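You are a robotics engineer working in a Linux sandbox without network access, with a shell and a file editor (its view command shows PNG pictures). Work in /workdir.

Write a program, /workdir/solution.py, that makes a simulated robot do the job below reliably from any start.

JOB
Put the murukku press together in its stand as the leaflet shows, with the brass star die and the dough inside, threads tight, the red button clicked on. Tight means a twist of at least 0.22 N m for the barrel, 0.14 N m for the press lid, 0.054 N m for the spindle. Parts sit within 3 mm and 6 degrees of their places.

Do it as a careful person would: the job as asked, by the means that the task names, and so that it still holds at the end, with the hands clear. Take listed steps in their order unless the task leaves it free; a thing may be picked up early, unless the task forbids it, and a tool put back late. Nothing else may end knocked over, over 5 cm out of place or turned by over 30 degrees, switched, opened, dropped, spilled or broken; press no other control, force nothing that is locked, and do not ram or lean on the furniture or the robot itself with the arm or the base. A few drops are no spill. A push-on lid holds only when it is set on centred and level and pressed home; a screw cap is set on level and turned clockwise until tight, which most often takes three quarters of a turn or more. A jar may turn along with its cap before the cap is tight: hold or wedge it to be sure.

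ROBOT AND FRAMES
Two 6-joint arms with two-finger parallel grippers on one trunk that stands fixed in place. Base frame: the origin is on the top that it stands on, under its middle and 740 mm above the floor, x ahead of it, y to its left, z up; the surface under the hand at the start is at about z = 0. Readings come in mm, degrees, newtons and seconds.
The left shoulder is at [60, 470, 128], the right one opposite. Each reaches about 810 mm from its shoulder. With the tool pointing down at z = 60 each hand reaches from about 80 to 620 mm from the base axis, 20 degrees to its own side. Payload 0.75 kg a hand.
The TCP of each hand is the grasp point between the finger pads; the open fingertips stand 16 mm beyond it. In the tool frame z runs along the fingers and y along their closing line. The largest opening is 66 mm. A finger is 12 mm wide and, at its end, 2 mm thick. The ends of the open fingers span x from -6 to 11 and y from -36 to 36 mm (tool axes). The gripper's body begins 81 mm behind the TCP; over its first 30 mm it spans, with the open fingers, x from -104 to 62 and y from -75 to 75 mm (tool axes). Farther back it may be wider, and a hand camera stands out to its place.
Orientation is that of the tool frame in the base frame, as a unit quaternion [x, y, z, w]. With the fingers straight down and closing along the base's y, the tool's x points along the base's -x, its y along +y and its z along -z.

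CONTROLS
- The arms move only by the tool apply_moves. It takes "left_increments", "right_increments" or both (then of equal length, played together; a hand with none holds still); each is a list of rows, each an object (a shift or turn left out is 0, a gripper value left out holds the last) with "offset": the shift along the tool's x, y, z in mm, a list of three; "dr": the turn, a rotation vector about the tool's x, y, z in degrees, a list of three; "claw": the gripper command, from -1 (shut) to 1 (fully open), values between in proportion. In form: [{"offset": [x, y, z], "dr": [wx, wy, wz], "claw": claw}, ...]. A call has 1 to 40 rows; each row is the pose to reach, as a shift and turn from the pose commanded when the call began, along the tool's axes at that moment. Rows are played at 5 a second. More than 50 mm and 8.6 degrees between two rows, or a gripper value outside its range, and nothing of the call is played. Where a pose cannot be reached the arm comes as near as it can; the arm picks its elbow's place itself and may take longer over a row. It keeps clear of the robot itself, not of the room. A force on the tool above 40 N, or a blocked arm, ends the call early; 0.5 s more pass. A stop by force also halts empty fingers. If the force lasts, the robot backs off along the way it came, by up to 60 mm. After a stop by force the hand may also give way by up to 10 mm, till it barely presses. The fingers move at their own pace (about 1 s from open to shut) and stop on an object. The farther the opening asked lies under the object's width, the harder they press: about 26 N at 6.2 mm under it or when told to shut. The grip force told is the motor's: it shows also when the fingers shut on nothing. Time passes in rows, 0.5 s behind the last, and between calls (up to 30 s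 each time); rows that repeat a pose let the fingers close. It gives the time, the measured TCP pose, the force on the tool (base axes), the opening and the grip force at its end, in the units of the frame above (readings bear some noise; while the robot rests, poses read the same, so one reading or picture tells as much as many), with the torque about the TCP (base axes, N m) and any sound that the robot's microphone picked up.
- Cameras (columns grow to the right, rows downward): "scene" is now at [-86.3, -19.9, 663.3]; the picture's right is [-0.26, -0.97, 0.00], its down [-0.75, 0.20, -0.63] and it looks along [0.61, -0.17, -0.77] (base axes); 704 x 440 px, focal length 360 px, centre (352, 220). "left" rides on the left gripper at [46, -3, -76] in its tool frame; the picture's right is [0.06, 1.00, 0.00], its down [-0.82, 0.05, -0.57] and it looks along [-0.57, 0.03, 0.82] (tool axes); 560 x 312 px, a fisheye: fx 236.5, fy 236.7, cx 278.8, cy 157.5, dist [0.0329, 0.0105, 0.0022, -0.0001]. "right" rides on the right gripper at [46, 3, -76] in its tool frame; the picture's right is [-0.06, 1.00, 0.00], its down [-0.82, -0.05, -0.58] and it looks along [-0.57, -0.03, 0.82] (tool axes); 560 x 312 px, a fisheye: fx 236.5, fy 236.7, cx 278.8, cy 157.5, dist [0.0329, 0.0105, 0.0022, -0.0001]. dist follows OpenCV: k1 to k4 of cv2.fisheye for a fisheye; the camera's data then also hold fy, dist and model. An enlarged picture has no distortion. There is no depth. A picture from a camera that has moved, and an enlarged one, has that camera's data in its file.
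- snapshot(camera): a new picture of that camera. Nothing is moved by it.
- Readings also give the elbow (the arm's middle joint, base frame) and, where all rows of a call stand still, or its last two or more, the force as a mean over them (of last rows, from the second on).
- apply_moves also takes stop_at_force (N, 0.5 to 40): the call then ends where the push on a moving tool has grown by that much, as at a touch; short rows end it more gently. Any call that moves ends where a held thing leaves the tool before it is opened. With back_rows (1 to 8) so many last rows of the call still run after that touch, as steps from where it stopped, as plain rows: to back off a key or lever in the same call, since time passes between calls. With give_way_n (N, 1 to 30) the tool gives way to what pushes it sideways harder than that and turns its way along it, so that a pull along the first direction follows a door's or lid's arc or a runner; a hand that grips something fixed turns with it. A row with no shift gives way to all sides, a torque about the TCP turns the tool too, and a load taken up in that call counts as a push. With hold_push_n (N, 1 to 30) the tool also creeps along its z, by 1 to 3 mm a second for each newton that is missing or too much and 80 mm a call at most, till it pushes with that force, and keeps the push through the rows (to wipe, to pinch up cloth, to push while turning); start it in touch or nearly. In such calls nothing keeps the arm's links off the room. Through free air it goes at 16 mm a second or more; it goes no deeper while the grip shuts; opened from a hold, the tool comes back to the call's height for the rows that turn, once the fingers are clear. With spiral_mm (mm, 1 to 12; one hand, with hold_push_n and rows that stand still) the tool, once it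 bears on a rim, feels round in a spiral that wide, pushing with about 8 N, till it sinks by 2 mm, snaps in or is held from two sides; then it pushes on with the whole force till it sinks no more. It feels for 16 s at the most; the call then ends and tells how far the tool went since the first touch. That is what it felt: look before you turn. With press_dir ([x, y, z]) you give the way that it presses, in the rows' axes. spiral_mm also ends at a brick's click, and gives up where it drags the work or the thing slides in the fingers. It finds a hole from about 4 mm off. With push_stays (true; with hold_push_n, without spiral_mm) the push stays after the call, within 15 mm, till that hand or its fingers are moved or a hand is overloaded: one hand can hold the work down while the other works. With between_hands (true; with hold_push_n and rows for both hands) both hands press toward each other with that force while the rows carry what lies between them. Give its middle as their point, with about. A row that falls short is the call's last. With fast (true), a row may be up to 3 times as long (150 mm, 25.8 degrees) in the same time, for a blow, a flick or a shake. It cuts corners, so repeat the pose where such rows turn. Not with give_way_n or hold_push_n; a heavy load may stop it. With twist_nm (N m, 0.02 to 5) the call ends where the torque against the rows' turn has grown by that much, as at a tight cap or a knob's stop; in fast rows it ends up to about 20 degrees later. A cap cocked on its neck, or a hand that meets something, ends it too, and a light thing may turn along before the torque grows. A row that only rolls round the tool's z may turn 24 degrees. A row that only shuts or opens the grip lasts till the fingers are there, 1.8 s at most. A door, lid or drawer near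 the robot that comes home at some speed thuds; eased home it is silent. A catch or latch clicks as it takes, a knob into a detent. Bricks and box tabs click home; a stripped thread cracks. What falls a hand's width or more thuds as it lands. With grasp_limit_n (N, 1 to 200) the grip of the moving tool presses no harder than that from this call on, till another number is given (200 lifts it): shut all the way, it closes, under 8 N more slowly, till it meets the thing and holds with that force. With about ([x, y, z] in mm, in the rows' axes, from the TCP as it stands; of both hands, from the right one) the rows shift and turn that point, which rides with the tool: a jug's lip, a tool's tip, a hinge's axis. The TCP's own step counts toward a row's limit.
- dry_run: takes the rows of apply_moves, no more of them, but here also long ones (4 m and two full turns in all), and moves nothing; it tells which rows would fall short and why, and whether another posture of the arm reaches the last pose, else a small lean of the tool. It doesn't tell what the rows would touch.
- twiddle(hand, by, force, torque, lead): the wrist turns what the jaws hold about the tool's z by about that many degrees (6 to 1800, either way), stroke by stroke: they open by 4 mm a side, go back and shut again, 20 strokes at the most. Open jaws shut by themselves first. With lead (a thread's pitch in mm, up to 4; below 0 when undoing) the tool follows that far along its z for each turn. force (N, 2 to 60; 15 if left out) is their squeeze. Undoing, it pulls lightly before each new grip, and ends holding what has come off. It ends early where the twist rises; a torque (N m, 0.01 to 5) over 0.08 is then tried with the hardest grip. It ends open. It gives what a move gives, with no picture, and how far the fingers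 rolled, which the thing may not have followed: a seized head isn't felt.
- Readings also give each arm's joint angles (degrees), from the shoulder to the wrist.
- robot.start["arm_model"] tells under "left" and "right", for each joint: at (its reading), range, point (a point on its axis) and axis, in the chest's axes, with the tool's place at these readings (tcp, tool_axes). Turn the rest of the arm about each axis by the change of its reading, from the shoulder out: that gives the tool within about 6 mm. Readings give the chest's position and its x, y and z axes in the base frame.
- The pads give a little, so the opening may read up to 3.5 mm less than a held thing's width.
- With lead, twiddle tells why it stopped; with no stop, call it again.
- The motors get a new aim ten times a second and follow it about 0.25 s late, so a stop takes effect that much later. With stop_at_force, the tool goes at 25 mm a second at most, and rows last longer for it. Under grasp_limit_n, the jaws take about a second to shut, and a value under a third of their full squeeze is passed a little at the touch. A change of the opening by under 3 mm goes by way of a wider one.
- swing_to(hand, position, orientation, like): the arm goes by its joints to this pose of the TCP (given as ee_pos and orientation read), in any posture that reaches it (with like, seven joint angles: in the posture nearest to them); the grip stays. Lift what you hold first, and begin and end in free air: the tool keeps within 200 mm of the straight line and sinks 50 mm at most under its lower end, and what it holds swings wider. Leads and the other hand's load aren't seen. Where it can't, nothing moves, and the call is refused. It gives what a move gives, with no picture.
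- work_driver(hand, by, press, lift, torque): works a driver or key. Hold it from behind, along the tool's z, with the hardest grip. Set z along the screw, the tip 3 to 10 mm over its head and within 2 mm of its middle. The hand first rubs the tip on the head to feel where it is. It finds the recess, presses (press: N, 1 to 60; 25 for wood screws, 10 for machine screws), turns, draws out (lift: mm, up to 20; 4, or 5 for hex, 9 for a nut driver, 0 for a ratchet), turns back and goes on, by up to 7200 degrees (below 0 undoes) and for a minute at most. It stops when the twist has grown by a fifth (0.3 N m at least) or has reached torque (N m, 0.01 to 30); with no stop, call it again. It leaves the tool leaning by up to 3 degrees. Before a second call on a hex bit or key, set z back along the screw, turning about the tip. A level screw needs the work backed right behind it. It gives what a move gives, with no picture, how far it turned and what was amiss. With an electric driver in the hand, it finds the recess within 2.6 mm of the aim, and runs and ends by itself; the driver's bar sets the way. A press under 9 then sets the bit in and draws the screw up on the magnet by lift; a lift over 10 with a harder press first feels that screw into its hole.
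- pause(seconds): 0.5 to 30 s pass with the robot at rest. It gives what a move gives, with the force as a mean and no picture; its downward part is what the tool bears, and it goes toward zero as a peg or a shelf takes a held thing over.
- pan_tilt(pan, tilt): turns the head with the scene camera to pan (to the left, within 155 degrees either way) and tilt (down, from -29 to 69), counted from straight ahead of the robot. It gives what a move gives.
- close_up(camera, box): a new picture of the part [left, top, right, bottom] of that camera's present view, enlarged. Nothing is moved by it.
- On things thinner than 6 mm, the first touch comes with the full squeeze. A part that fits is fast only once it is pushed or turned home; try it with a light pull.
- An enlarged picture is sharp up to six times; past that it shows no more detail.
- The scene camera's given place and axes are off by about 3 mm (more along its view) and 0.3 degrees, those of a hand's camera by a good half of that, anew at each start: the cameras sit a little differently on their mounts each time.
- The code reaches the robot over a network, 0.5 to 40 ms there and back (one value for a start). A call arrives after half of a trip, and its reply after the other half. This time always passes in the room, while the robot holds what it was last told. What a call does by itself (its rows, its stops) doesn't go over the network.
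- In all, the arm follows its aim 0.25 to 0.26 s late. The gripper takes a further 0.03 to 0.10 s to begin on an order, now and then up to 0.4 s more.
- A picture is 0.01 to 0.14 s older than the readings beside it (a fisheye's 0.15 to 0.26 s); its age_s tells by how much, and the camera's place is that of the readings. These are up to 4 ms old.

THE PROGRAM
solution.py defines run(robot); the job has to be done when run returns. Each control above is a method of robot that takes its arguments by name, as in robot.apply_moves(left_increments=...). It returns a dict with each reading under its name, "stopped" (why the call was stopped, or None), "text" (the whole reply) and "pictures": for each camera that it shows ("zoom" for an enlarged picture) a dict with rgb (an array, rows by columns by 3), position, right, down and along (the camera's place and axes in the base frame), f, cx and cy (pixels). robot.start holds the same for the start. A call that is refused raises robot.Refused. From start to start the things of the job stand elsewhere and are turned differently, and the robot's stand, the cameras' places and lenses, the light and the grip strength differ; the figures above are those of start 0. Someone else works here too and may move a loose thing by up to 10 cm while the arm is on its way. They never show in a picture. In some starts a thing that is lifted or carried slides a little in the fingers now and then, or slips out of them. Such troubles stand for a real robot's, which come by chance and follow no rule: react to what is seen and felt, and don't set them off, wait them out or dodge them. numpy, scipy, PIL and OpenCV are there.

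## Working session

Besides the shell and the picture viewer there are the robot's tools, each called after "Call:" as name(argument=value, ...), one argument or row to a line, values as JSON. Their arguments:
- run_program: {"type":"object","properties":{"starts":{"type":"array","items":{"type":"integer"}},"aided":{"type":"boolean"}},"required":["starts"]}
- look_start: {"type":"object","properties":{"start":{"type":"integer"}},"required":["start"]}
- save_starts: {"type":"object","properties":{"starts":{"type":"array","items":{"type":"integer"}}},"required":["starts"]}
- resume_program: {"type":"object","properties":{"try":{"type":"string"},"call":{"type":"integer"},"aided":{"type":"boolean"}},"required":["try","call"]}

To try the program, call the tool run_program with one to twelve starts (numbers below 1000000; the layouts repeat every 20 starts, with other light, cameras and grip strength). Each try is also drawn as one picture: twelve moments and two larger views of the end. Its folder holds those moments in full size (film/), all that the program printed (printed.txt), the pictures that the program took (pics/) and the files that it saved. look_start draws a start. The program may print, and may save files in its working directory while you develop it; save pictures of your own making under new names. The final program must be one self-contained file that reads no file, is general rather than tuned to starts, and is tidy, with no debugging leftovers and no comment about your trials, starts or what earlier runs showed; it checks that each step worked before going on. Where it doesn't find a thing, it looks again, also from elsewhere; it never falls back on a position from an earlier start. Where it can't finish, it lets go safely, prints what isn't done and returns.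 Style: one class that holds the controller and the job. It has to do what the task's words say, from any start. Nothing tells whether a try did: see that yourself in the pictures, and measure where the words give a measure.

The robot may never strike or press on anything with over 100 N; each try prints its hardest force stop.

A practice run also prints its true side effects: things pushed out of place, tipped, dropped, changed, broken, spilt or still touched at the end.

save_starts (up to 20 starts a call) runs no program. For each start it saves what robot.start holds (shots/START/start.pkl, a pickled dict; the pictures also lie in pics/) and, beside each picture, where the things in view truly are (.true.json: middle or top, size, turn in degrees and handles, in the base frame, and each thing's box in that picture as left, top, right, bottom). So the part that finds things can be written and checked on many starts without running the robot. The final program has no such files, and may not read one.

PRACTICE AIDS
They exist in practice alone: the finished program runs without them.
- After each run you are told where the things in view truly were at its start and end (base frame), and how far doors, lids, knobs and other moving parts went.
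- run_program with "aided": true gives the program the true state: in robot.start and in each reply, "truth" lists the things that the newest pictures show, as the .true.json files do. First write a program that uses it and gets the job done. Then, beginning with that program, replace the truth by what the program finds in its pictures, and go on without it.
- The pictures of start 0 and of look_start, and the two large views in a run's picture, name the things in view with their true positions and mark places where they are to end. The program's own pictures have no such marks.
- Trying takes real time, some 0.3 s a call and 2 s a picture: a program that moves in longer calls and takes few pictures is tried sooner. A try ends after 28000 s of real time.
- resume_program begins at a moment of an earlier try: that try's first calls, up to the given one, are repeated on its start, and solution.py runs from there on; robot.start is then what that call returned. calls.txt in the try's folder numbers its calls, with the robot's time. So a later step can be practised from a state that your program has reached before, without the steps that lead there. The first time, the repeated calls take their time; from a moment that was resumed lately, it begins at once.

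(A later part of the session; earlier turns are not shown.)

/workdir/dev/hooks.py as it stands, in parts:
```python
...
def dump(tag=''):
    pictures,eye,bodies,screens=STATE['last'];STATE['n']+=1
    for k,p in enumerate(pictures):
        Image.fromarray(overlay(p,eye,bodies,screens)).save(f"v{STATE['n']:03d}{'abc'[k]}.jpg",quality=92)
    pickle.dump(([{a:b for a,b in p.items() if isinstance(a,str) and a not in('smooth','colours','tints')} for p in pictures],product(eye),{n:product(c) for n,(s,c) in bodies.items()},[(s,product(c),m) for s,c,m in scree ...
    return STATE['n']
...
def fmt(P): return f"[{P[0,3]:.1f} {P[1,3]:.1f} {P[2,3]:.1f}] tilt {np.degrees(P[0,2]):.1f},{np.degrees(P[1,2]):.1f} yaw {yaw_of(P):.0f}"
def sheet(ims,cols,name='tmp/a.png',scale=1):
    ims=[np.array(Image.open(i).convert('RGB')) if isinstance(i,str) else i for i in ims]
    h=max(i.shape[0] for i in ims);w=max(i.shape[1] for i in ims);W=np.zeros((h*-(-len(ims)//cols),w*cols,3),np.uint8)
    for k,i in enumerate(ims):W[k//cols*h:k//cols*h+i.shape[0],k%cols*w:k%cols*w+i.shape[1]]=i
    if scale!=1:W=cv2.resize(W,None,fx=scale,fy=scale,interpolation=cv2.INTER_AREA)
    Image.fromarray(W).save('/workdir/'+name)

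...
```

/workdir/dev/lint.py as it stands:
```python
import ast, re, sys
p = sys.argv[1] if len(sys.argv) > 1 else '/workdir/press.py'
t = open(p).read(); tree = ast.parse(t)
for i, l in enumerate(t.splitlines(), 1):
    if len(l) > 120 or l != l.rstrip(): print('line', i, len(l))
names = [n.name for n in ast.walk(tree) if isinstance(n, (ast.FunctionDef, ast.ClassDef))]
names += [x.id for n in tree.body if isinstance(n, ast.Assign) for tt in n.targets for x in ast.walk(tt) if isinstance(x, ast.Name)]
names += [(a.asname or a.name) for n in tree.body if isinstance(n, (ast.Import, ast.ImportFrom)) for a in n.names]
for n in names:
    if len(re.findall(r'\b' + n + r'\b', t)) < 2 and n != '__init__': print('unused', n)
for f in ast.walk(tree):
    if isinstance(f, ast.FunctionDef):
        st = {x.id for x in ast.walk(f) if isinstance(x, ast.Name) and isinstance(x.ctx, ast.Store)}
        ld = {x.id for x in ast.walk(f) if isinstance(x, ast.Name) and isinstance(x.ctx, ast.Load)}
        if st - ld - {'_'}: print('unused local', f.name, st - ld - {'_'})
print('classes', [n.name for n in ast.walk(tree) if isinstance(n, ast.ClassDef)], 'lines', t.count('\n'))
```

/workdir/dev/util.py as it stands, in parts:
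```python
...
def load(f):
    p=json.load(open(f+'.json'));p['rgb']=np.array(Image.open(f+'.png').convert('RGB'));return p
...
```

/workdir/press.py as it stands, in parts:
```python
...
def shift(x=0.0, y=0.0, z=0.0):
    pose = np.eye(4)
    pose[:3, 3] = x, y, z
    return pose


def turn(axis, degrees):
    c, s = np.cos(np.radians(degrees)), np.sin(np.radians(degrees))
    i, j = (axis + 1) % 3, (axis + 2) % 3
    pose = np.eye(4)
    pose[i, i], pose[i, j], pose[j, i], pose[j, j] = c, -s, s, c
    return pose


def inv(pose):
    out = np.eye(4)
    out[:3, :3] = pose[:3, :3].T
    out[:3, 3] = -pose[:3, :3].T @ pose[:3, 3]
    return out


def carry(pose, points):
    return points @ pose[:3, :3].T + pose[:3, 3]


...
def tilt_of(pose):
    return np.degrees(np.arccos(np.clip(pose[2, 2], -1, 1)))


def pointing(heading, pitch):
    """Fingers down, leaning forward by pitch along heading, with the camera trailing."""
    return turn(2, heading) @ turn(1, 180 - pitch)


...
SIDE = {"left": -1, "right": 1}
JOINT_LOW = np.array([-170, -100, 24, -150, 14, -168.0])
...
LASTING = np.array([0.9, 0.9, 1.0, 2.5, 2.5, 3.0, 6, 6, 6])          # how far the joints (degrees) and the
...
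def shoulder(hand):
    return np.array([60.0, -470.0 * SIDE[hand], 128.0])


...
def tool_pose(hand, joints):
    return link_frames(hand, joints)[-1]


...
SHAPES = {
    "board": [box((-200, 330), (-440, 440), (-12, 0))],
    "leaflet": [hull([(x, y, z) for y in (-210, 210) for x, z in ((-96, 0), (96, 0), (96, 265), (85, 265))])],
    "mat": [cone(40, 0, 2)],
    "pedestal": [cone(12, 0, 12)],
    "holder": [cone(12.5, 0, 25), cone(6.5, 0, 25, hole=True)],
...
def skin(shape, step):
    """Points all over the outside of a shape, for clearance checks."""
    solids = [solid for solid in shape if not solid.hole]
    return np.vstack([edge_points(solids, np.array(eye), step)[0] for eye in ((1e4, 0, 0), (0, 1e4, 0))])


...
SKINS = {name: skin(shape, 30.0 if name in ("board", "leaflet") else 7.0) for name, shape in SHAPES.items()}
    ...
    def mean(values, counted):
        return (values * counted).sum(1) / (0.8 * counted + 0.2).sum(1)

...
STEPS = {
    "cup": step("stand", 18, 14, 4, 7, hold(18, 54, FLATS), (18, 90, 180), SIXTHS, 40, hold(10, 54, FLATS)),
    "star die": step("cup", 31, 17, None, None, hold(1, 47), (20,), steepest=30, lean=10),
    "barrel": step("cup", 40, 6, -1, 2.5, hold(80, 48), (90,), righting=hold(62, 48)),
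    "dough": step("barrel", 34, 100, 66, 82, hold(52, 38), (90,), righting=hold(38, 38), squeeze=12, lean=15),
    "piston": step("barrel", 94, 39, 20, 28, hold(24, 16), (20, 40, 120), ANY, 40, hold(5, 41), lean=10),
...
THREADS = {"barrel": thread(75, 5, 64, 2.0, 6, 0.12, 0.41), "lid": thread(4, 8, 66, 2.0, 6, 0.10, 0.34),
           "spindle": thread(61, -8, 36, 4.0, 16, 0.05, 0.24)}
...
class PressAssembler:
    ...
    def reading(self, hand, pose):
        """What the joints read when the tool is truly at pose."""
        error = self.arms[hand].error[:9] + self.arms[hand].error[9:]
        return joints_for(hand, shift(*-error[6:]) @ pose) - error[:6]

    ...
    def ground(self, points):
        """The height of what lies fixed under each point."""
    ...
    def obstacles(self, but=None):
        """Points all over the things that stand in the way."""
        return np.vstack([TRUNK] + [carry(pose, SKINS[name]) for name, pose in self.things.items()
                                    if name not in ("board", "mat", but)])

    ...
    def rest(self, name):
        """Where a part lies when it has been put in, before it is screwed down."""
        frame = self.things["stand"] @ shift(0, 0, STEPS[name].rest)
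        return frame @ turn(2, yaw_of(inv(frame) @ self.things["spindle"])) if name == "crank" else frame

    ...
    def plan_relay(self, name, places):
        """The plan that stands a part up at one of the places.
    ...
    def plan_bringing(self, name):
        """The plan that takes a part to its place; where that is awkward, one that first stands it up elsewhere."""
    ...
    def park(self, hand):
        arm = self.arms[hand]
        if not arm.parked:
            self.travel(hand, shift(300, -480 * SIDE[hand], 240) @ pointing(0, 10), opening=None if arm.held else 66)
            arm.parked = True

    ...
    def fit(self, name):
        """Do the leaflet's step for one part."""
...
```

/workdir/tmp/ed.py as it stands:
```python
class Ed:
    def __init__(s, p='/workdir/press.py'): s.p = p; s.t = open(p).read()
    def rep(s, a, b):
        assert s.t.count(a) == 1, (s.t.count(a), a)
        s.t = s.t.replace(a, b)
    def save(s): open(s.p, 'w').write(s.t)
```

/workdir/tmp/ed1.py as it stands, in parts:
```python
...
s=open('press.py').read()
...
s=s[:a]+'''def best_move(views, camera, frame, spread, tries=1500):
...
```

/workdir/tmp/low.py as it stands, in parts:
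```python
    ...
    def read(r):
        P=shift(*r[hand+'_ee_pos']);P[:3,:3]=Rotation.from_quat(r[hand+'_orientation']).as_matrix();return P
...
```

View /workdir/runs/038_start171/film/07_108s.png

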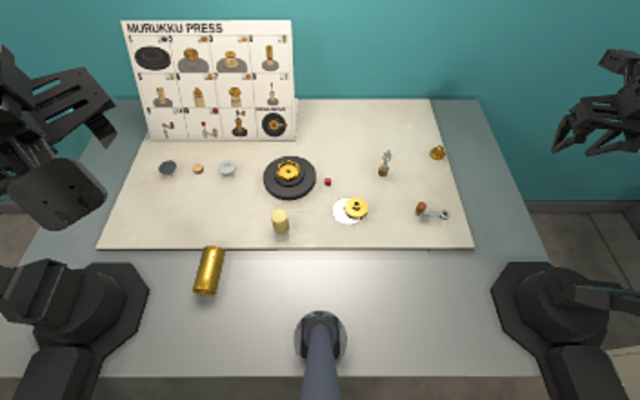

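```bash
cd /workdir; ls tmp/things*.pkl | wc -l; cat > dev/t_kin.py <<'E'
"""kinematic dry run of the whole job with scattered parts: reports paths that leave the joints' range or flip the wrist"""
import sys,pickle,glob,time,importlib,traceback; sys.path[:0]=['/workdir','/workdir/dev']
M=importlib.import_module(sys.argv[1]);globals().update({k:v for k,v in vars(M).items() if not k.startswith('__')})
np.set_printoptions(precision=0,suppress=True,linewidth=220)
LO=np.array([-175,-104,11.3,-175,2,-175.]);HI=np.array([175,70,178,175,126,175.])
class Off(PressAssembler):
    def __init__(s,things,R,tag):
        s.things=things;s.dead_ends=[];s.built=['stand'];s.taken_from={};s.fast=set();s.turned=dict.fromkeys(STEPS,0.);s.guessed=False;s.tag=tag;s.now='';s.count=0
        s.arms={h:SimpleNamespace(error=np.r_[R.normal(size=9)*LASTING,np.zeros(9)],held=None,grip=None,width=0,parked=True,slack=np.zeros(6),opening=66.) for h in SIDE}
        for h,a in s.arms.items():a.joints=s.reading(h,shift(300,-480*SIDE[h],240)@pointing(0,10))
    def play(s,hand,steps,opening=None,touch=False):
        a=s.arms[hand];J=np.array([a.joints,*steps]);s.count+=1
        over=np.maximum(np.maximum(LO-J,J-HI).max(0),0);jump=np.abs(np.diff(J,axis=0)).max(0)
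        if over[[0,1,3,4,5]].max()>0 or jump.max()>45 or (J[:,2]<11.3).sum()>1:
            print(s.tag,s.now,hand,[f.name for f in traceback.extract_stack()[-5:-1]],'over',over,'jump',jump,'straight',(J[:,2]<11.3).sum(),'from',J[0],'to',J[-1],flush=True)
        a.joints=J[-1];a.parked=False
        if opening is not None:a.opening=opening
    def look(s,*a,**k):pass
    def reversed_end(s,*a):return False
    def find_flats(s,h):pass
    def click_button(s,*a):pass
    def seat_crank(s,*a):pass
    def bear(s,*a):pass
    def roll(s,hand,d,*a,**k):s.arms[hand].joints=s.arms[hand].joints+np.eye(6)[5]*SIDE[hand]*d
    def stroke(s,*a):return 1.
    def take(s,name,plan):s.w=plan.width;super().take(name,plan)
    def jaws(s,hand,opening,**k):s.arms[hand].opening=opening or s.w
    def search(s,name):raise RuntimeError('lost')
import builtins;M.print=lambda *a:None
FILES=sorted(glob.glob('tmp/things*.pkl'))
def scatter(s,n,R,reach,topple):
    old=s.things.pop(n);others=s.obstacles()
    for _ in range(30):
        tilt=R.choice([t for t in STEPS[n].toppled if abs(t)>45] or [0]) if R.random()<topple else 0
        if n=='spindle' and not tilt:break
        if n=='star die' and R.random()<.7:break
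        P=turn(2,R.uniform(0,360))@turn(0,tilt);c=carry(P,SKINS[n]);d=R.uniform(0,reach)*np.exp(2j*np.pi*R.random())
        xy=carry(old,SKINS[n]).mean(0)[:2]+[d.real,d.imag]-c.mean(0)[:2];c=c+np.r_[xy,0];P=shift(*xy,(s.ground(c)-c[:,2]).max())@P
        if np.linalg.norm(others[:,None,:2]-c[None,::4,:2],axis=2).min()>6 and s.ground(c).max()<15:s.things[n]=P;return
    s.things[n]=old
for seed in range(int(sys.argv[2]),int(sys.argv[3])):
    R=np.random.default_rng(seed);s=Off(pickle.load(open(FILES[seed%len(FILES)],'rb')),R,seed)
    for n in STEPS:
        if n in s.things:
            if R.random()<.7:scatter(s,n,R,100,.3)
            s.now=f'{n} {s.things[n][:2,3]} t{tilt_of(s.things[n]):.0f}'
            try:s.fit(n)
            except RuntimeError as e:print(seed,s.now,'FAIL',e,flush=True)
        for a in s.arms.values():a.held=None
        s.things[n]=s.rest(n)@shift(0,0,-THREADS[n].travel if n in THREADS else 0)
        if n not in s.built:s.built.append(n)
    for h in SIDE:s.park(h)
print('done',time.process_time())
E
(timeout 280 python dev/t_kin.py press_v14 0 30 > tmp/k0.txt 2>&1 & timeout 280 python dev/t_kin.py press_v14 30 60 > tmp/k1.txt 2>&1; wait); cat tmp/k0.txt tmp/k1.txt | cut -c1-280
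```

```text
18
1 crank [ 440. -236.] t88 FAIL there is no way to grip the crank
7 button [ 306. -295.] t0 right ['put_in', 'bring', 'travel', 'move'] over [0. 0. 0. 0. 4. 0.] jump [1. 8. 6. 5. 5. 8.] straight 0 from [  15.   19.  109.   34.   92. -146.] to [60. 28. 52.  1. 52. -1.]
8 button [ 410. -106.] t90 FAIL there is no way to grip the button
34 spindle [ 527. -226.] t84 right ['set_aside', 'bring', 'travel', 'move'] over [0. 0. 0. 0. 0. 4.] jump [ 0.  4.  4. 10.  6. 11.] straight 0 from [ 23.   8. 119.  40.  21. 161.] to [  14.   25.   85.   47.   91. -114.]
40 cup [ 128. -115.] t90 FAIL there is no way to grip the cup
```

```bash
cd /workdir && python - <<'E'
import sys; sys.path.insert(0,'tmp')
from ed import Ed
e=Ed()
e.rep('''JOINT_LOW = np.array([-170, -100, 24, -150, 14, -168.0])
JOINT_HIGH = np.array([170, 66, 172, 150, 122, 168.0])
''','''JOINT_LOW = np.array([-170, -100, 24, -150, 14, -168.0])   # the range that plans keep to
JOINT_HIGH = np.array([170, 66, 172, 150, 122, 168.0])
JOINT_STOPS = np.array([[-174, -103, 0, -174, 0, -174], [174, 69, 177, 174, 125, 174.0]])
''')
e.rep('''        self.play(hand, [self.reading(hand, pose) for pose in path[1:]], opening, touch)
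''','''        self.play(hand, [np.clip(self.reading(hand, pose), *JOINT_STOPS) for pose in path[1:]], opening, touch)
''')
e.rep('''        """The pose lifted to at least z, and drawn in as far as the reach demands."""
        pose = shift(0, 0, max(z - pose[2, 3], 0)) @ pose
        inward = shoulder(hand) - (pose[:3, 3] - 200 * pose[:3, 2])
        inward = shift(*(5 * inward[:2] / np.linalg.norm(inward[:2])))
        for _ in range(60):
            joints = self.reading(hand, pose)
            if joints[2] > JOINT_LOW[2] and joints[4] < JOINT_HIGH[4]:
                break
            pose = inward @ pose
        return pose
''','''        """The pose lifted to at least z, drawn in as far as that helps the reach, and kept to the joints' range."""
        before = self.reading(hand, pose)
        pose = shift(0, 0, max(z - pose[2, 3], 0)) @ pose
        inward = shoulder(hand) - (pose[:3, 3] - 200 * pose[:3, 2])
        inward = shift(*(5 * inward[:2] / np.linalg.norm(inward[:2])))
        joints = self.reading(hand, pose)
        for _ in range(60):
            nearer = self.reading(hand, inward @ pose)
            if joints[2] > JOINT_LOW[2] and joints[4] < max(JOINT_HIGH[4], nearer[4]):
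                break
            pose, joints = inward @ pose, nearer
        allowed = np.clip(before + (joints - before + 180) % 360 - 180, JOINT_LOW, JOINT_HIGH)
        return pose @ inv(tool_pose(hand, joints)) @ tool_pose(hand, allowed)
''')
e.save()
E
python dev/lint.py; cp press.py dev/press_v15.py
sed -i "s/    for h in SIDE:s.park(h)/    for h in SIDE:s.park(h)\n    print(seed,end=' ',file=sys.stderr,flush=True)/" dev/t_kin.py
(python dev/t_travel.py 24 | sed -n '6p;19p' > tmp/k2.txt; for s in 7 34; do python dev/t_kin.py press_v15 $s $((s+1)); done >> tmp/k2.txt 2>&1;  timeout 200 python dev/t_kin.py press_v15 100 160 > tmp/k0.txt 2>&1 ) & timeout 270 python dev/t_kin.py press_v15 160 220 > tmp/k1.txt 2>&1; wait; cat tmp/k2.txt tmp/k0.txt tmp/k1.txt | cut -c1-300
```

```text
classes ['PressAssembler'] lines 1779
4 left True 6.04 50 n 48 min [ 48.9 -11.1  39.8 -34.9  75.  -90.2] max [115.   28.5 116.    1.2 122.   -8.4] zmax 278.0 end [115.   15.1 115.6 -28.7  92.  -71.5]
17 left True 6.09 50 n 52 min [ 48.9 -11.   24.4 -38.9  74.5 -90.5] max [118.2  34.  120.5   1.4 122.   -7.5] zmax 306.0 end [118.2  11.4 120.5 -31.4  88.7 -66.7]
7 done 16.308628248
34 done 11.714265193
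100 101 102 103 104 105 106 107 108 109 110 111 112 113 160 161 162 163 164 165 166 167 168 169 170 171 dough [354. -77.] t90 FAIL there is no way to grip the dough
171 172 173 174 175 176 177 cup [234.  -3.] t90 FAIL there is no way to grip the cup
177 178 
```

```bash
cd /workdir && python - <<'E'
t=open('dev/t_kin.py').read()
t=t.replace("            try:s.fit(n)\n            except RuntimeError as e:print(seed,s.now,'FAIL',e,flush=True)","            keep=dict(s.things)\n            try:s.fit(n)\n            except RuntimeError as e:print(seed,s.now,'FAIL',e,flush=True);pickle.dump((n,keep),open(f'tmp/nogrip{seed}.pkl','wb'))")
open('dev/t_kin.py','w').write(t)
E
(for s in 1 8 40; do python dev/t_kin.py press_v15 $s $((s+1)); done > /dev/null 2>&1 & for s in 171 177; do python dev/t_kin.py press_v15 $s $((s+1)); done >/dev/null 2>&1; wait)
cat > dev/t_nogrip.py <<'E'
import sys,pickle,glob; sys.path.insert(0,'/workdir')
from press import *
ims=[]
for f in sorted(glob.glob('tmp/nogrip*.pkl')):
    n,th=pickle.load(open(f,'rb'));c=carry(th[n],SKINS[n]);m=c.mean(0);im=np.full((400,400,3),255,np.uint8)
    for k,P in th.items():
        for p in carry(P,skin(SHAPES[k],2.) if k not in('leaflet',) else SKINS[k]):cv2.circle(im,(int(200-(p[1]-m[1])*1.3),int(200-(p[0]-m[0])*1.3)),1,(0,0,255) if k==n else (0,0,0),-1)
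    cv2.putText(im,f'{f[10:-4]} {n} {m.round()}',(3,14),0,.5,(255,0,0),1);im[:,-1]=0;im[-1]=0;ims.append(im)
while len(ims)%3:ims.append(ims[0]*0)
cv2.imwrite('tmp/a.png',np.vstack([np.hstack(ims[k:k+3]) for k in range(0,len(ims),3)]))
E
python dev/t_nogrip.py
```

```text
(no output)
```

View /workdir/tmp/a.png

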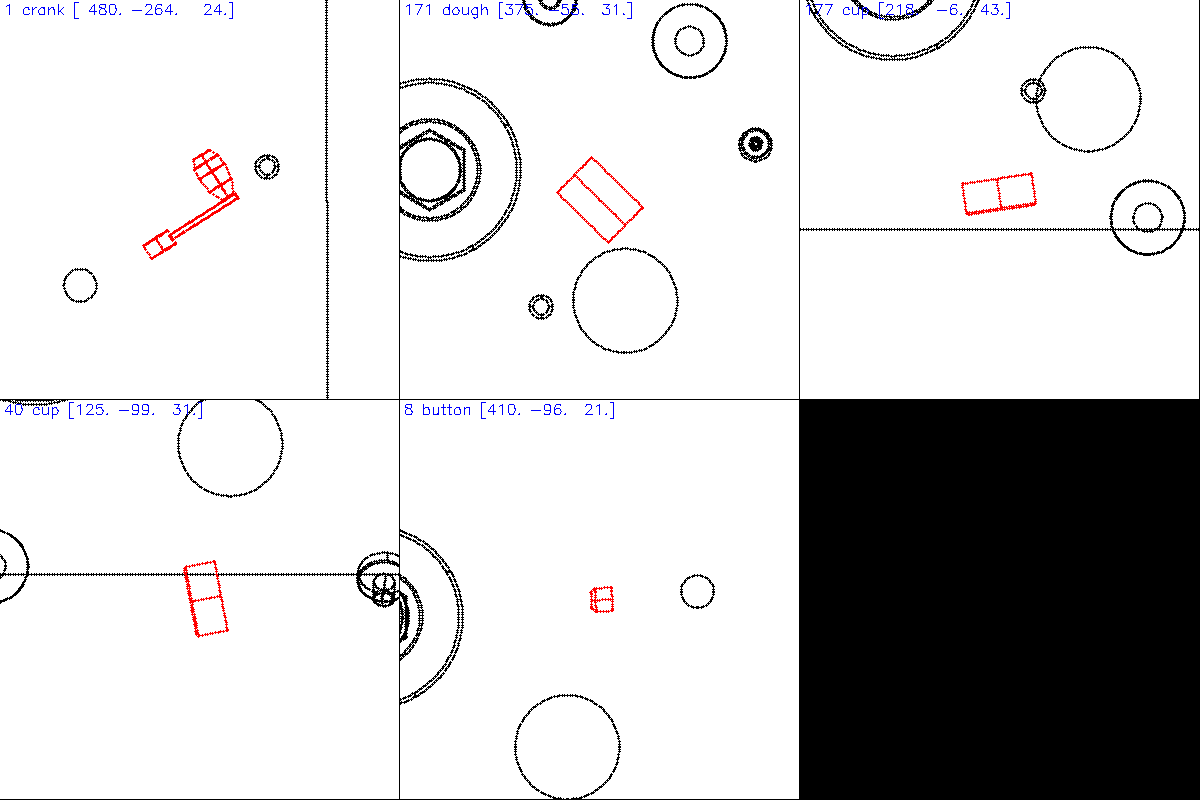

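```bash
cd /workdir && python - <<'E'
import sys; sys.path.insert(0,'tmp')
from ed import Ed
e=Ed()
e.rep('''    def plan_relay(self, name, places):
        """The plan that stands a part up at one of the places.

        One that is upside down is let go as near to upright as the hand allows, and falls onto its foot or its side.
        """
        how, source = STEPS[name], self.things[name]
        for tip in (0, 30, 45, 60, 75, 90) if tilt_of(source) > 105 else (0,):
''','''    def plan_relay(self, name, places, last_resort):
        """The plan that stands a part up at one of the places.

        As a last resort it is let go as near to upright as the hand allows, and settles on its foot or its side.
        """
        how, source = STEPS[name], self.things[name]
        for tip in (0, 30, 45, 60, 75, 90) if last_resort and name != "spindle" else (0,):
''')
e.rep('''            relay = self.plan_relay(name, aside)
''','''            relay = self.plan_relay(name, aside, plan.cost == np.inf and tilt_of(source) > 45)
''')
e.save()
E
python dev/lint.py; cp press.py dev/press_v15.py
cat > dev/t_ng2.py <<'E'
import sys,pickle,glob,time; sys.path.insert(0,'/workdir')
from press import *
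class Off(PressAssembler):
    def __init__(s,things):
        s.things=things;s.dead_ends=[];s.built=['stand'];s.arms={h:SimpleNamespace(error=np.zeros(18),held=None) for h in SIDE}
for f in sorted(glob.glob('tmp/nogrip*.pkl')):
    n,th=pickle.load(open(f,'rb'));s=Off(th);t=time.process_time()
    try:p,d=s.plan_bringing(n);print(f,n,d,p.hand,round(p.cost,1),'pitch',round(180-tilt_of(p.grip)),'tip',round(tilt_of(p.place)),p.place[:3,3].round(),round(time.process_time()-t))
    except RuntimeError as e:print(f,e)
E
python dev/t_ng2.py; cat dev/sol_flip.py
```

```text
classes ['PressAssembler'] lines 1779
tmp/nogrip1.pkl crank False right 8.9 pitch 70 tip 30 [157.  59.  23.] 2
tmp/nogrip171.pkl dough False right 10.3 pitch 80 tip 30 [249.  46.  19.] 3
tmp/nogrip177.pkl cup False right 11.0 pitch 70 tip 30 [230.  30.  27.] 6
tmp/nogrip40.pkl cup False right 10.6 pitch 70 tip 30 [192. -35.  27.] 2
tmp/nogrip8.pkl button False left 8.7 pitch 50 tip 30 [238.  34.  16.] 6
import sys; sys.path.insert(0,'/workdir/dev')
from hooks import *
import hooks
class Flip(Dev):
    def flip(self,name):
        if name not in self.things:self.search(name)
        source=self.things[name]
        spots=[source[:3,3]*[1,1,0]+BOARD_TOP*UP,self.places_aside(name)[0][:3,3]]
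        grasp={'lid':hold(8,57),'button':hold(9,18)}[name]
        best=None;points=self.obstacles(but=name)
        for h in SIDE:
          ends=[]
          for spot in spots:
            for heading in range(0,360,15):
              for p,z in ((-70,55),(-80,70),(-88,85),(-88,110)):
                end=pointing(heading,p);end=shift(*spot+[0,0,z]-carry(end,PINCH))@end
                c=self.strain(h,end)
                if c<np.inf and self.clearance(h,end,66,points)>4:ends.append((c/3+(88+p)/4+z/30,end))
          if not ends:continue
          ce,end=min(ends,key=lambda o:o[0])
          for side in range(0,360,20):
            for pitch in (60,50,40):
                tool=self.off_floor(source@grasp.site@pointing(side,pitch)@shift(*-PINCH),self.gape(grasp.width),2.5,7)
                c,k=self.cheapest(h,name,[(tool,source)],self.gape(grasp.width))
                cc=c/3+ce+(60-pitch)/3
                if cc<np.inf and (best is None or cc<best[0]):best=cc,h,inv(tool)@source,end
        if best is None:return False
        _,h,grip,end=best;self.take(name,SimpleNamespace(hand=h,grip=grip,width=grasp.width));self.travel(h,end);self.calm(h)
        self.arms[h].held=None;self.jaws(h,66);self.robot.pause(seconds=2);self.move(h,self.raised(h,shift(0,0,60)@self.pose(h),0));self.park(h)
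        return True
    def right(self,name):
        try:
            if name not in self.things:self.search(name);self.say('FOUND',name,round(tilt_of(self.things[name])),self.true(name))
            for _ in range(3):
                plan,direct=self.plan_bringing(name)
                self.take(name,plan)
                if direct:self.set_aside(plan.hand);return
                self.say('tip',round(tilt_of(plan.place)));self.set_aside(plan.hand,plan.place)
            raise RuntimeError('loops')
        except Exception as e:
            self.say('TROUBLE',repr(e)[:200],[f'{f.name}:{f.lineno}' for f in traceback.extract_tb(e.__traceback__) if 'press' in f.filename],self.true(name));raise
    def run(self):
        self.attempt(self.prepare)
        for name in ('lid','button','lid','button'):
            self.troubles=0;hooks.LIMIT[:]=[7,2600]
            try:ok=self.flip(name)
            except RuntimeError as e:self.say('flip failed',e);self.recover();ok=name in self.taken_from
            if not ok:self.say('NOFLIP',name);continue
            ok=self.attempt(self.right,name);self.troubles=0;self.recover();self.say('RESULT',name,ok,self.true(name))
        self.attempt(self.finish);self.say('END')
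def run(robot):
    Flip(robot).run()
```

```bash
cd /workdir && cp press.py solution.py && cmp solution.py dev/press_v15.py; pgrep -af t_kin
```

```text
(no output)
```

Call:
run_program(
  starts=[191,231,174,175,176,177,178,179,180,181,182,183],
)

```text
start 191: the program ran to its end; ended at 839 s after 608 calls; force stops 0; side effects: none; picture: runs/040_start191/film.png
truly, at the start (base frame, mm): die cup middle [200.0, 291.0, 24.0], turned -22.0 degrees; star die middle [425.0, 330.0, 26.0], turned -90.0 degrees; dough roll middle [249.0, 92.0, 42.0], turned 148.0 degrees; piston middle [479.0, -331.0, 28.0], turned 155.0 degrees; press crank middle [283.0, -273.0, 36.0], turned 85.0 degrees; barrel middle [138.0, 240.0, 24.0], turned 88.0 degrees; press lid middle [298.0, -89.0, 28.0], turned 36.0 degrees; spindle middle [415.0, -170.0, 59.0], turned -90.0 degrees; end button middle [380.0, -21.0, 20.0], turned -152.0 degrees; iron stand middle [395.0, 80.0, 26.0], turned -90.0 degrees; ribbon die middle [425.0, 250.0, 26.0], turned -90.0 degrees; press board middle [460.0, 80.0, 19.0], turned -90.0 degrees; sev die middle [425.0, 410.0, 26.0], turned -90.0 degrees; leaflet middle [628.0, 280.0, 145.0], turned -90.0 degrees
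truly, at the end (base frame, mm): die cup middle [395.0, 80.0, 42.0], turned 28.0 degrees; press crank middle [411.0, 51.0, 238.0], turned -62.0 degrees; barrel middle [395.0, 80.0, 93.0], turned -130.0 degrees; press lid middle [395.0, 80.0, 145.0], turned 62.0 degrees; spindle middle [395.0, 80.0, 190.0], turned -61.0 degrees; end button middle [395.0, 80.0, 235.0], turned 157.0 degrees; sev die middle [425.0, 410.0, 26.0], turned -90.0 degrees; ribbon die middle [425.0, 250.0, 26.0], turned -90.0 degrees; leaflet middle [628.0, 280.0, 145.0], turned -90.0 degrees
The barrel is tight: the wrist reads 0.56 N m, its own friction included.
The lid is tight: the wrist reads 0.38 N m, its own friction included.
The spindle is tight: the wrist reads 0.25 N m, its own friction included.
The press is put together.

start 231: the program ran to its end; ended at 925 s after 681 calls; force stops 0; side effects: none; picture: runs/040_start231/film.png
truly, at the start (base frame, mm): die cup middle [200.0, 291.0, 24.0], turned -22.0 degrees; star die middle [425.0, 330.0, 26.0], turned -90.0 degrees; dough roll middle [249.0, 92.0, 42.0], turned 148.0 degrees; piston middle [479.0, -331.0, 28.0], turned 155.0 degrees; press crank middle [283.0, -273.0, 36.0], turned 85.0 degrees; barrel middle [138.0, 240.0, 24.0], turned 88.0 degrees; press lid middle [298.0, -89.0, 28.0], turned 36.0 degrees; spindle middle [415.0, -170.0, 59.0], turned -90.0 degrees; end button middle [380.0, -21.0, 20.0], turned -152.0 degrees; ribbon die middle [425.0, 250.0, 26.0], turned -90.0 degrees; iron stand middle [395.0, 80.0, 26.0], turned -90.0 degrees; press board middle [460.0, 80.0, 19.0], turned -90.0 degrees; sev die middle [425.0, 410.0, 26.0], turned -90.0 degrees; leaflet middle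 [628.0, 280.0, 145.0], turned -90.0 degrees
truly, at the end (base frame, mm): die cup middle [395.0, 80.0, 42.0], turned -33.0 degrees; press crank middle [402.0, 48.0, 238.0], turned -77.0 degrees; barrel middle [395.0, 80.0, 93.0], turned -141.0 degrees; press lid middle [395.0, 80.0, 145.0], turned 7.0 degrees; spindle middle [395.0, 80.0, 190.0], turned -77.0 degrees; end button middle [395.0, 80.0, 235.0], turned 138.0 degrees; sev die middle [425.0, 410.0, 26.0], turned -90.0 degrees; ribbon die middle [425.0, 250.0, 26.0], turned -90.0 degrees; leaflet middle [628.0, 280.0, 145.0], turned -90.0 degrees
The barrel is tight: the wrist reads 0.42 N m, its own friction included.
The lid is tight: the wrist reads 0.35 N m, its own friction included.
The spindle is tight: the wrist reads 0.26 N m, its own friction included.
The press is put together.

start 174: the program ran to its end; ended at 818 s after 582 calls; force stops 0; side effects: none; picture: runs/040_start174/film.png
truly, at the start (base frame, mm): die cup middle [332.0, 320.0, 24.0], turned 5.0 degrees; star die middle [425.0, 230.0, 26.0], turned -90.0 degrees; dough roll middle [267.0, -79.0, 42.0], turned 171.0 degrees; piston middle [185.0, -280.0, 24.0], turned 74.0 degrees; press crank middle [202.0, -35.0, 36.0], turned 95.0 degrees; barrel middle [277.0, 84.0, 60.0], turned -138.0 degrees; press lid middle [482.0, -245.0, 26.0], turned 18.0 degrees; spindle middle [415.0, -270.0, 59.0], turned -90.0 degrees; end button middle [473.0, -353.0, 20.0], turned 142.0 degrees; ribbon die middle [425.0, 150.0, 26.0], turned -90.0 degrees; iron stand middle [395.0, -20.0, 26.0], turned -90.0 degrees; press board middle [460.0, -20.0, 19.0], turned -90.0 degrees; sev die middle [425.0, 310.0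, 26.0], turned -90.0 degrees; leaflet middle [628.0, 180.0, 145.0], turned -90.0 degrees
truly, at the end (base frame, mm): die cup middle [395.0, -20.0, 42.0], turned -33.0 degrees; star die middle [395.0, -20.0, 44.0], turned -102.0 degrees; dough roll middle [394.0, -22.0, 76.0], turned 159.0 degrees; piston middle [395.0, -20.0, 122.0], turned -48.0 degrees; press crank middle [426.0, -7.0, 238.0], turned 23.0 degrees; barrel middle [395.0, -20.0, 93.0], turned -155.0 degrees; press lid middle [395.0, -20.0, 145.0], turned 15.0 degrees; spindle middle [395.0, -20.0, 190.0], turned -37.0 degrees; end button middle [395.0, -20.0, 235.0], turned 173.0 degrees; sev die middle [425.0, 310.0, 26.0], turned -90.0 degrees; ribbon die middle [425.0, 150.0, 26.0], turned -90.0 degrees
the barrel is not where it was
The barrel is tight: the wrist reads 0.49 N m, its own friction included.
The lid is tight: the wrist reads 0.36 N m, its own friction included.
The spindle is tight: the wrist reads 0.25 N m, its own friction included.
The press is put together.

start 175: the program ran to its end; ended at 852 s after 591 calls; force stops 0; side effects: none; picture: runs/040_start175/film.png
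truly, at the start (base frame, mm): die cup middle [212.0, 224.0, 24.0], turned 82.0 degrees; star die middle [425.0, 330.0, 26.0], turned -90.0 degrees; dough roll middle [233.0, 23.0, 42.0], turned 81.0 degrees; piston middle [428.0, -327.0, 28.0], turned 1.0 degrees; press crank middle [286.0, -286.0, 36.0], turned -41.0 degrees; barrel middle [218.0, 373.0, 60.0], turned 37.0 degrees; press lid middle [517.0, -70.0, 26.0], turned 81.0 degrees; spindle middle [415.0, -170.0, 59.0], turned -90.0 degrees; end button middle [493.0, -180.0, 20.0], turned -130.0 degrees; iron stand middle [395.0, 80.0, 26.0], turned -90.0 degrees; ribbon die middle [425.0, 250.0, 26.0], turned -90.0 degrees; press board middle [460.0, 80.0, 19.0], turned -90.0 degrees; leaflet middle [628.0, 280.0, 145.0], turned -90.0 degrees; sev die middle [425.0, 410.0, 26.0], turned -90.0 degrees
truly, at the end (base frame, mm): die cup middle [395.0, 80.0, 42.0], turned 88.0 degrees; press crank middle [411.0, 51.0, 238.0], turned -60.0 degrees; barrel middle [395.0, 80.0, 93.0], turned 7.0 degrees; press lid middle [395.0, 80.0, 145.0], turned 86.0 degrees; spindle middle [395.0, 80.0, 190.0], turned -60.0 degrees; end button middle [395.0, 80.0, 235.0], turned 160.0 degrees; sev die middle [425.0, 410.0, 26.0], turned -90.0 degrees; ribbon die middle [425.0, 250.0, 26.0], turned -90.0 degrees; leaflet middle [628.0, 280.0, 145.0], turned -90.0 degrees
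The barrel is tight: the wrist reads 0.43 N m, its own friction included.
The lid is tight: the wrist reads 0.34 N m, its own friction included.
the spindle has slipped
The spindle is tight: the wrist reads 0.35 N m, its own friction included.
The press is put together.

start 176: the program ran to its end; ended at 781 s after 563 calls; force stops 0; side effects: none; picture: runs/040_start176/film.png
truly, at the start (base frame, mm): die cup middle [212.0, 379.0, 24.0], turned -91.0 degrees; star die middle [375.0, 280.0, 26.0], turned -90.0 degrees; dough roll middle [274.0, -389.0, 42.0], turned 28.0 degrees; piston middle [441.0, -292.0, 28.0], turned 86.0 degrees; press crank middle [360.0, -300.0, 36.0], turned -89.0 degrees; barrel middle [169.0, 159.0, 60.0], turned 30.0 degrees; press lid middle [149.0, 60.0, 26.0], turned -27.0 degrees; spindle middle [365.0, -220.0, 59.0], turned -90.0 degrees; end button middle [495.0, -110.0, 20.0], turned 27.0 degrees; iron stand middle [345.0, 30.0, 26.0], turned -90.0 degrees; press board middle [410.0, 30.0, 19.0], turned -90.0 degrees; ribbon die middle [375.0, 200.0, 26.0], turned -90.0 degrees; leaflet middle [578.0, 230.0, 145.0], turned -90.0 degrees; sev die middle [375.0, 360.0, 26.0], turned -90.0 degrees
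truly, at the end (base frame, mm): die cup middle [345.0, 30.0, 42.0], turned -152.0 degrees; press crank middle [357.0, 61.0, 238.0], turned 69.0 degrees; barrel middle [345.0, 30.0, 93.0], turned 32.0 degrees; press lid middle [345.0, 30.0, 145.0], turned -28.0 degrees; spindle middle [345.0, 30.0, 190.0], turned -51.0 degrees; end button middle [345.0, 30.0, 235.0], turned 51.0 degrees; sev die middle [375.0, 360.0, 26.0], turned -90.0 degrees; ribbon die middle [375.0, 200.0, 26.0], turned -90.0 degrees; leaflet middle [578.0, 230.0, 145.0], turned -90.0 degrees
The barrel is tight: the wrist reads 0.48 N m, its own friction included.
The lid is tight: the wrist reads 0.37 N m, its own friction included.
The spindle is tight: the wrist reads 0.34 N m, its own friction included.
The press is put together.

start 177: the program ran to its end; ended at 852 s after 633 calls; force stops 0; side effects: none; picture: runs/040_start177/film.png
truly, at the start (base frame, mm): die cup middle [202.0, -59.0, 24.0], turned 104.0 degrees; star die middle [425.0, 330.0, 26.0], turned -90.0 degrees; dough roll middle [349.0, -97.0, 42.0], turned -143.0 degrees; piston middle [263.0, -134.0, 28.0], turned -130.0 degrees; press crank middle [449.0, -338.0, 36.0], turned -20.0 degrees; barrel middle [258.0, 150.0, 60.0], turned 33.0 degrees; press lid middle [500.0, -97.0, 26.0], turned 131.0 degrees; spindle middle [415.0, -170.0, 59.0], turned -90.0 degrees; end button middle [306.0, -295.0, 20.0], turned 104.0 degrees; sev die middle [425.0, 410.0, 26.0], turned -90.0 degrees; ribbon die middle [425.0, 250.0, 26.0], turned -90.0 degrees; leaflet middle [628.0, 280.0, 145.0], turned -90.0 degrees
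truly, at the end (base frame, mm): die cup middle [395.0, 80.0, 42.0], turned 148.0 degrees; press crank middle [402.0, 48.0, 238.0], turned -76.0 degrees; barrel middle [395.0, 80.0, 93.0], turned 37.0 degrees; press lid middle [395.0, 80.0, 145.0], turned 147.0 degrees; spindle middle [395.0, 80.0, 190.0], turned -77.0 degrees; end button middle [395.0, 80.0, 235.0], turned 45.0 degrees; sev die middle [425.0, 410.0, 26.0], turned -90.0 degrees; ribbon die middle [425.0, 250.0, 26.0], turned -90.0 degrees; leaflet middle [628.0, 280.0, 145.0], turned -90.0 degrees
The barrel is tight: the wrist reads 0.57 N m, its own friction included.
The lid is tight: the wrist reads 0.34 N m, its own friction included.
The spindle is tight: the wrist reads 0.30 N m, its own friction included.
The press is put together.

start 178: the program ran to its end; ended at 960 s after 719 calls; force stops 0; side effects: none; picture: runs/040_start178/film.png
truly, at the start (base frame, mm): die cup middle [339.0, 226.0, 24.0], turned -66.0 degrees; star die middle [425.0, 330.0, 26.0], turned -90.0 degrees; dough roll middle [213.0, -82.0, 42.0], turned -63.0 degrees; piston middle [466.0, -126.0, 28.0], turned -108.0 degrees; press crank middle [361.0, -320.0, 36.0], turned -168.0 degrees; barrel middle [219.0, 248.0, 60.0], turned -86.0 degrees; press lid middle [188.0, 147.0, 24.0], turned 58.0 degrees; spindle middle [415.0, -170.0, 59.0], turned -90.0 degrees; end button middle [424.0, -41.0, 20.0], turned -86.0 degrees; ribbon die middle [425.0, 250.0, 26.0], turned -90.0 degrees; iron stand middle [395.0, 80.0, 26.0], turned -90.0 degrees; press board middle [460.0, 80.0, 19.0], turned -90.0 degrees; sev die middle [425.0, 410.0, 26.0], turned -90.0 degrees; leaflet middle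 [628.0, 280.0, 145.0], turned -90.0 degrees
truly, at the end (base frame, mm): die cup middle [395.0, 80.0, 42.0], turned -93.0 degrees; press crank middle [411.0, 51.0, 238.0], turned -61.0 degrees; barrel middle [395.0, 80.0, 93.0], turned -94.0 degrees; press lid middle [395.0, 80.0, 145.0], turned 114.0 degrees; spindle middle [395.0, 80.0, 190.0], turned -61.0 degrees; end button middle [395.0, 80.0, 235.0], turned -127.0 degrees; sev die middle [425.0, 410.0, 26.0], turned -90.0 degrees; ribbon die middle [425.0, 250.0, 26.0], turned -90.0 degrees; leaflet middle [628.0, 280.0, 145.0], turned -90.0 degrees
The barrel is tight: the wrist reads 0.45 N m, its own friction included.
the dough has slipped
the dough has slipped
The lid is tight: the wrist reads 0.38 N m, its own friction included.
The spindle is tight: the wrist reads 0.27 N m, its own friction included.
The press is put together.

start 179: the program ran to its end; ended at 879 s after 669 calls; force stops 0; side effects: none; picture: runs/040_start179/film.png
truly, at the start (base frame, mm): die cup middle [261.0, 56.0, 24.0], turned 13.0 degrees; star die middle [425.0, 330.0, 26.0], turned -90.0 degrees; dough roll middle [349.0, -136.0, 42.0], turned -152.0 degrees; piston middle [525.0, -12.0, 28.0], turned 26.0 degrees; press crank middle [371.0, -313.0, 36.0], turned -51.0 degrees; barrel middle [198.0, 227.0, 60.0], turned -171.0 degrees; press lid middle [494.0, -119.0, 26.0], turned -151.0 degrees; spindle middle [415.0, -170.0, 59.0], turned -90.0 degrees; end button middle [290.0, -6.0, 20.0], turned 137.0 degrees; iron stand middle [395.0, 80.0, 26.0], turned -90.0 degrees; press board middle [460.0, 80.0, 19.0], turned -90.0 degrees; ribbon die middle [425.0, 250.0, 26.0],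 turned -90.0 degrees; leaflet middle [628.0, 280.0, 145.0], turned -90.0 degrees; sev die middle [425.0, 410.0, 26.0], turned -90.0 degrees
truly, at the end (base frame, mm): die cup middle [395.0, 80.0, 42.0], turned 29.0 degrees; press crank middle [412.0, 52.0, 238.0], turned -60.0 degrees; barrel middle [395.0, 80.0, 93.0], turned -177.0 degrees; press lid middle [395.0, 80.0, 145.0], turned -141.0 degrees; spindle middle [395.0, 80.0, 190.0], turned -59.0 degrees; end button middle [395.0, 80.0, 235.0], turned 156.0 degrees; sev die middle [425.0, 410.0, 26.0], turned -90.0 degrees; ribbon die middle [425.0, 250.0, 26.0], turned -90.0 degrees; leaflet middle [628.0, 280.0, 145.0], turned -90.0 degrees
The barrel is tight: the wrist reads 0.66 N m, its own friction included.
The lid is tight: the wrist reads 0.49 N m, its own friction included.
The spindle is tight: the wrist reads 0.27 N m, its own friction included.
The press is put together.

start 180: the program ran to its end; ended at 949 s after 640 calls; force stops 0; side effects: none; picture: runs/040_start180/film.png
truly, at the start (base frame, mm): die cup middle [280.0, 38.0, 24.0], turned -2.0 degrees; star die middle [425.0, 280.0, 26.0], turned -90.0 degrees; dough roll middle [395.0, -282.0, 42.0], turned 179.0 degrees; piston middle [196.0, -62.0, 28.0], turned 110.0 degrees; press crank middle [175.0, -263.0, 18.0], turned 122.0 degrees; barrel middle [352.0, 218.0, 60.0], turned 50.0 degrees; press lid middle [331.0, -203.0, 26.0], turned 109.0 degrees; spindle middle [415.0, -220.0, 59.0], turned -90.0 degrees; end button middle [295.0, -67.0, 20.0], turned 25.0 degrees; iron stand middle [395.0, 30.0, 26.0], turned -90.0 degrees; press board middle [460.0, 30.0, 19.0], turned -90.0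 degrees; ribbon die middle [425.0, 200.0, 26.0], turned -90.0 degrees; leaflet middle [628.0, 230.0, 145.0], turned -90.0 degrees; sev die middle [425.0, 360.0, 26.0], turned -90.0 degrees
truly, at the end (base frame, mm): die cup middle [395.0, 30.0, 42.0], turned -33.0 degrees; press crank middle [419.0, 7.0, 238.0], turned -44.0 degrees; barrel middle [395.0, 30.0, 93.0], turned 29.0 degrees; press lid middle [395.0, 30.0, 145.0], turned 41.0 degrees; spindle middle [395.0, 30.0, 190.0], turned -44.0 degrees; end button middle [395.0, 30.0, 235.0], turned 47.0 degrees; sev die middle [425.0, 360.0, 26.0], turned -90.0 degrees; ribbon die middle [425.0, 200.0, 26.0], turned -90.0 degrees; leaflet middle [628.0, 230.0, 145.0], turned -90.0 degrees
The barrel is tight: the wrist reads 0.51 N m, its own friction included.
The lid is tight: the wrist reads 0.35 N m, its own friction included.
The spindle is tight: the wrist reads 0.36 N m, its own friction included.
the crank needs another grip
The press is put together.

start 181: the program ran to its end; ended at 835 s after 623 calls; force stops 0; side effects: none; picture: runs/040_start181/film.png
truly, at the start (base frame, mm): die cup middle [184.0, 182.0, 21.0], turned 152.0 degrees; star die middle [425.0, 330.0, 26.0], turned -90.0 degrees; dough roll middle [212.0, 73.0, 42.0], turned 2.0 degrees; piston middle [373.0, -61.0, 28.0], turned 46.0 degrees; press crank middle [534.0, -247.0, 36.0], turned -108.0 degrees; barrel middle [336.0, 333.0, 60.0], turned -81.0 degrees; press lid middle [451.0, -33.0, 26.0], turned 89.0 degrees; spindle middle [415.0, -170.0, 59.0], turned -90.0 degrees; end button middle [505.0, -313.0, 20.0], turned 81.0 degrees; iron stand middle [395.0, 80.0, 26.0], turned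 -90.0 degrees; press board middle [460.0, 80.0, 19.0], turned -90.0 degrees; ribbon die middle [425.0, 250.0, 26.0], turned -90.0 degrees; leaflet middle [628.0, 280.0, 145.0], turned -90.0 degrees; sev die middle [425.0, 410.0, 26.0], turned -90.0 degrees
truly, at the end (base frame, mm): die cup middle [395.0, 80.0, 42.0], turned -153.0 degrees; press crank middle [411.0, 51.0, 238.0], turned -60.0 degrees; barrel middle [395.0, 80.0, 93.0], turned -126.0 degrees; press lid middle [395.0, 80.0, 145.0], turned 83.0 degrees; spindle middle [395.0, 80.0, 190.0], turned -60.0 degrees; end button middle [395.0, 80.0, 235.0], turned 44.0 degrees; sev die middle [425.0, 410.0, 26.0], turned -90.0 degrees; ribbon die middle [425.0, 250.0, 26.0], turned -90.0 degrees; leaflet middle [628.0, 280.0, 145.0], turned -90.0 degrees
The barrel is tight: the wrist reads 0.41 N m, its own friction included.
The lid is tight: the wrist reads 0.60 N m, its own friction included.
The spindle is tight: the wrist reads 0.31 N m, its own friction included.
The press is put together.

start 182: the program ran to its end; ended at 814 s after 566 calls; force stops 0; side effects: none; picture: runs/040_start182/film.png
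truly, at the start (base frame, mm): die cup middle [200.0, 101.0, 24.0], turned 13.0 degrees; star die middle [425.0, 330.0, 26.0], turned -90.0 degrees; dough roll middle [376.0, -311.0, 42.0], turned -88.0 degrees; piston middle [182.0, -8.0, 23.0], turned -144.0 degrees; press crank middle [438.0, -327.0, 36.0], turned 91.0 degrees; barrel middle [260.0, 329.0, 60.0], turned -172.0 degrees; press lid middle [196.0, -156.0, 26.0], turned 47.0 degrees; spindle middle [415.0, -170.0, 59.0], turned -90.0 degrees; end button middle [314.0, -243.0, 20.0], turned -106.0 degrees; sev die middle [425.0, 410.0, 26.0], turned -90.0 degrees; ribbon die middle [425.0, 250.0, 26.0], turned -90.0 degrees; leaflet middle [628.0, 280.0, 145.0], turned -90.0 degrees; iron stand middle [395.0, 80.0, 26.0], turned -90.0 degrees; press board middle [460.0, 80.0, 19.0], turned -90.0 degrees
truly, at the end (base frame, mm): die cup middle [395.0, 80.0, 42.0], turned 27.0 degrees; press crank middle [411.0, 51.0, 238.0], turned -61.0 degrees; barrel middle [395.0, 80.0, 93.0], turned 152.0 degrees; press lid middle [395.0, 80.0, 145.0], turned 82.0 degrees; spindle middle [395.0, 80.0, 190.0], turned -61.0 degrees; end button middle [395.0, 80.0, 235.0], turned -169.0 degrees; sev die middle [425.0, 410.0, 26.0], turned -90.0 degrees; ribbon die middle [425.0, 250.0, 26.0], turned -90.0 degrees; leaflet middle [628.0, 280.0, 145.0], turned -90.0 degrees
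The barrel is tight: the wrist reads 0.46 N m, its own friction included.
The lid is tight: the wrist reads 0.34 N m, its own friction included.
The spindle is tight: the wrist reads 0.30 N m, its own friction included.
The press is put together.

start 183: the program ran to its end; ended at 789 s after 566 calls; force stops 0; side effects: none; picture: runs/040_start183/film.png
truly, at the start (base frame, mm): die cup middle [327.0, -86.0, 26.0], turned -96.0 degrees; star die middle [425.0, 330.0, 26.0], turned -90.0 degrees; dough roll middle [525.0, -110.0, 42.0], turned 55.0 degrees; piston middle [219.0, -46.0, 28.0], turned -164.0 degrees; press crank middle [220.0, -213.0, 36.0], turned -80.0 degrees; barrel middle [348.0, 338.0, 60.0], turned -107.0 degrees; press lid middle [355.0, -318.0, 26.0], turned -20.0 degrees; spindle middle [415.0, -170.0, 59.0], turned -90.0 degrees; end button middle [424.0, -330.0, 20.0], turned -40.0 degrees; sev die middle [425.0, 410.0, 26.0], turned -90.0 degrees; ribbon die middle [425.0, 250.0, 26.0], turned -90.0 degrees; leaflet middle [628.0, 280.0, 145.0], turned -90.0 degrees
truly, at the end (base frame, mm): die cup middle [395.0, 80.0, 42.0], turned -93.0 degrees; press crank middle [413.0, 52.0, 238.0], turned -57.0 degrees; barrel middle [395.0, 80.0, 93.0], turned -151.0 degrees; press lid middle [395.0, 80.0, 145.0], turned -8.0 degrees; spindle middle [395.0, 80.0, 190.0], turned -57.0 degrees; end button middle [395.0, 80.0, 235.0], turned 84.0 degrees; sev die middle [425.0, 410.0, 26.0], turned -90.0 degrees; ribbon die middle [425.0, 250.0, 26.0], turned -90.0 degrees; leaflet middle [628.0, 280.0, 145.0], turned -90.0 degrees
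The barrel is tight: the wrist reads 0.46 N m, its own friction included.
The lid is tight: the wrist reads 0.35 N m, its own friction included.
The spindle is tight: the wrist reads 0.33 N m, its own friction included.
The press is put together.
```

```bash
cd /workdir && cmp solution.py dev/press_v15.py; df -h /workdir | tail -1
```

```text
/dev/vda        252G   13G   70G  15% /
```

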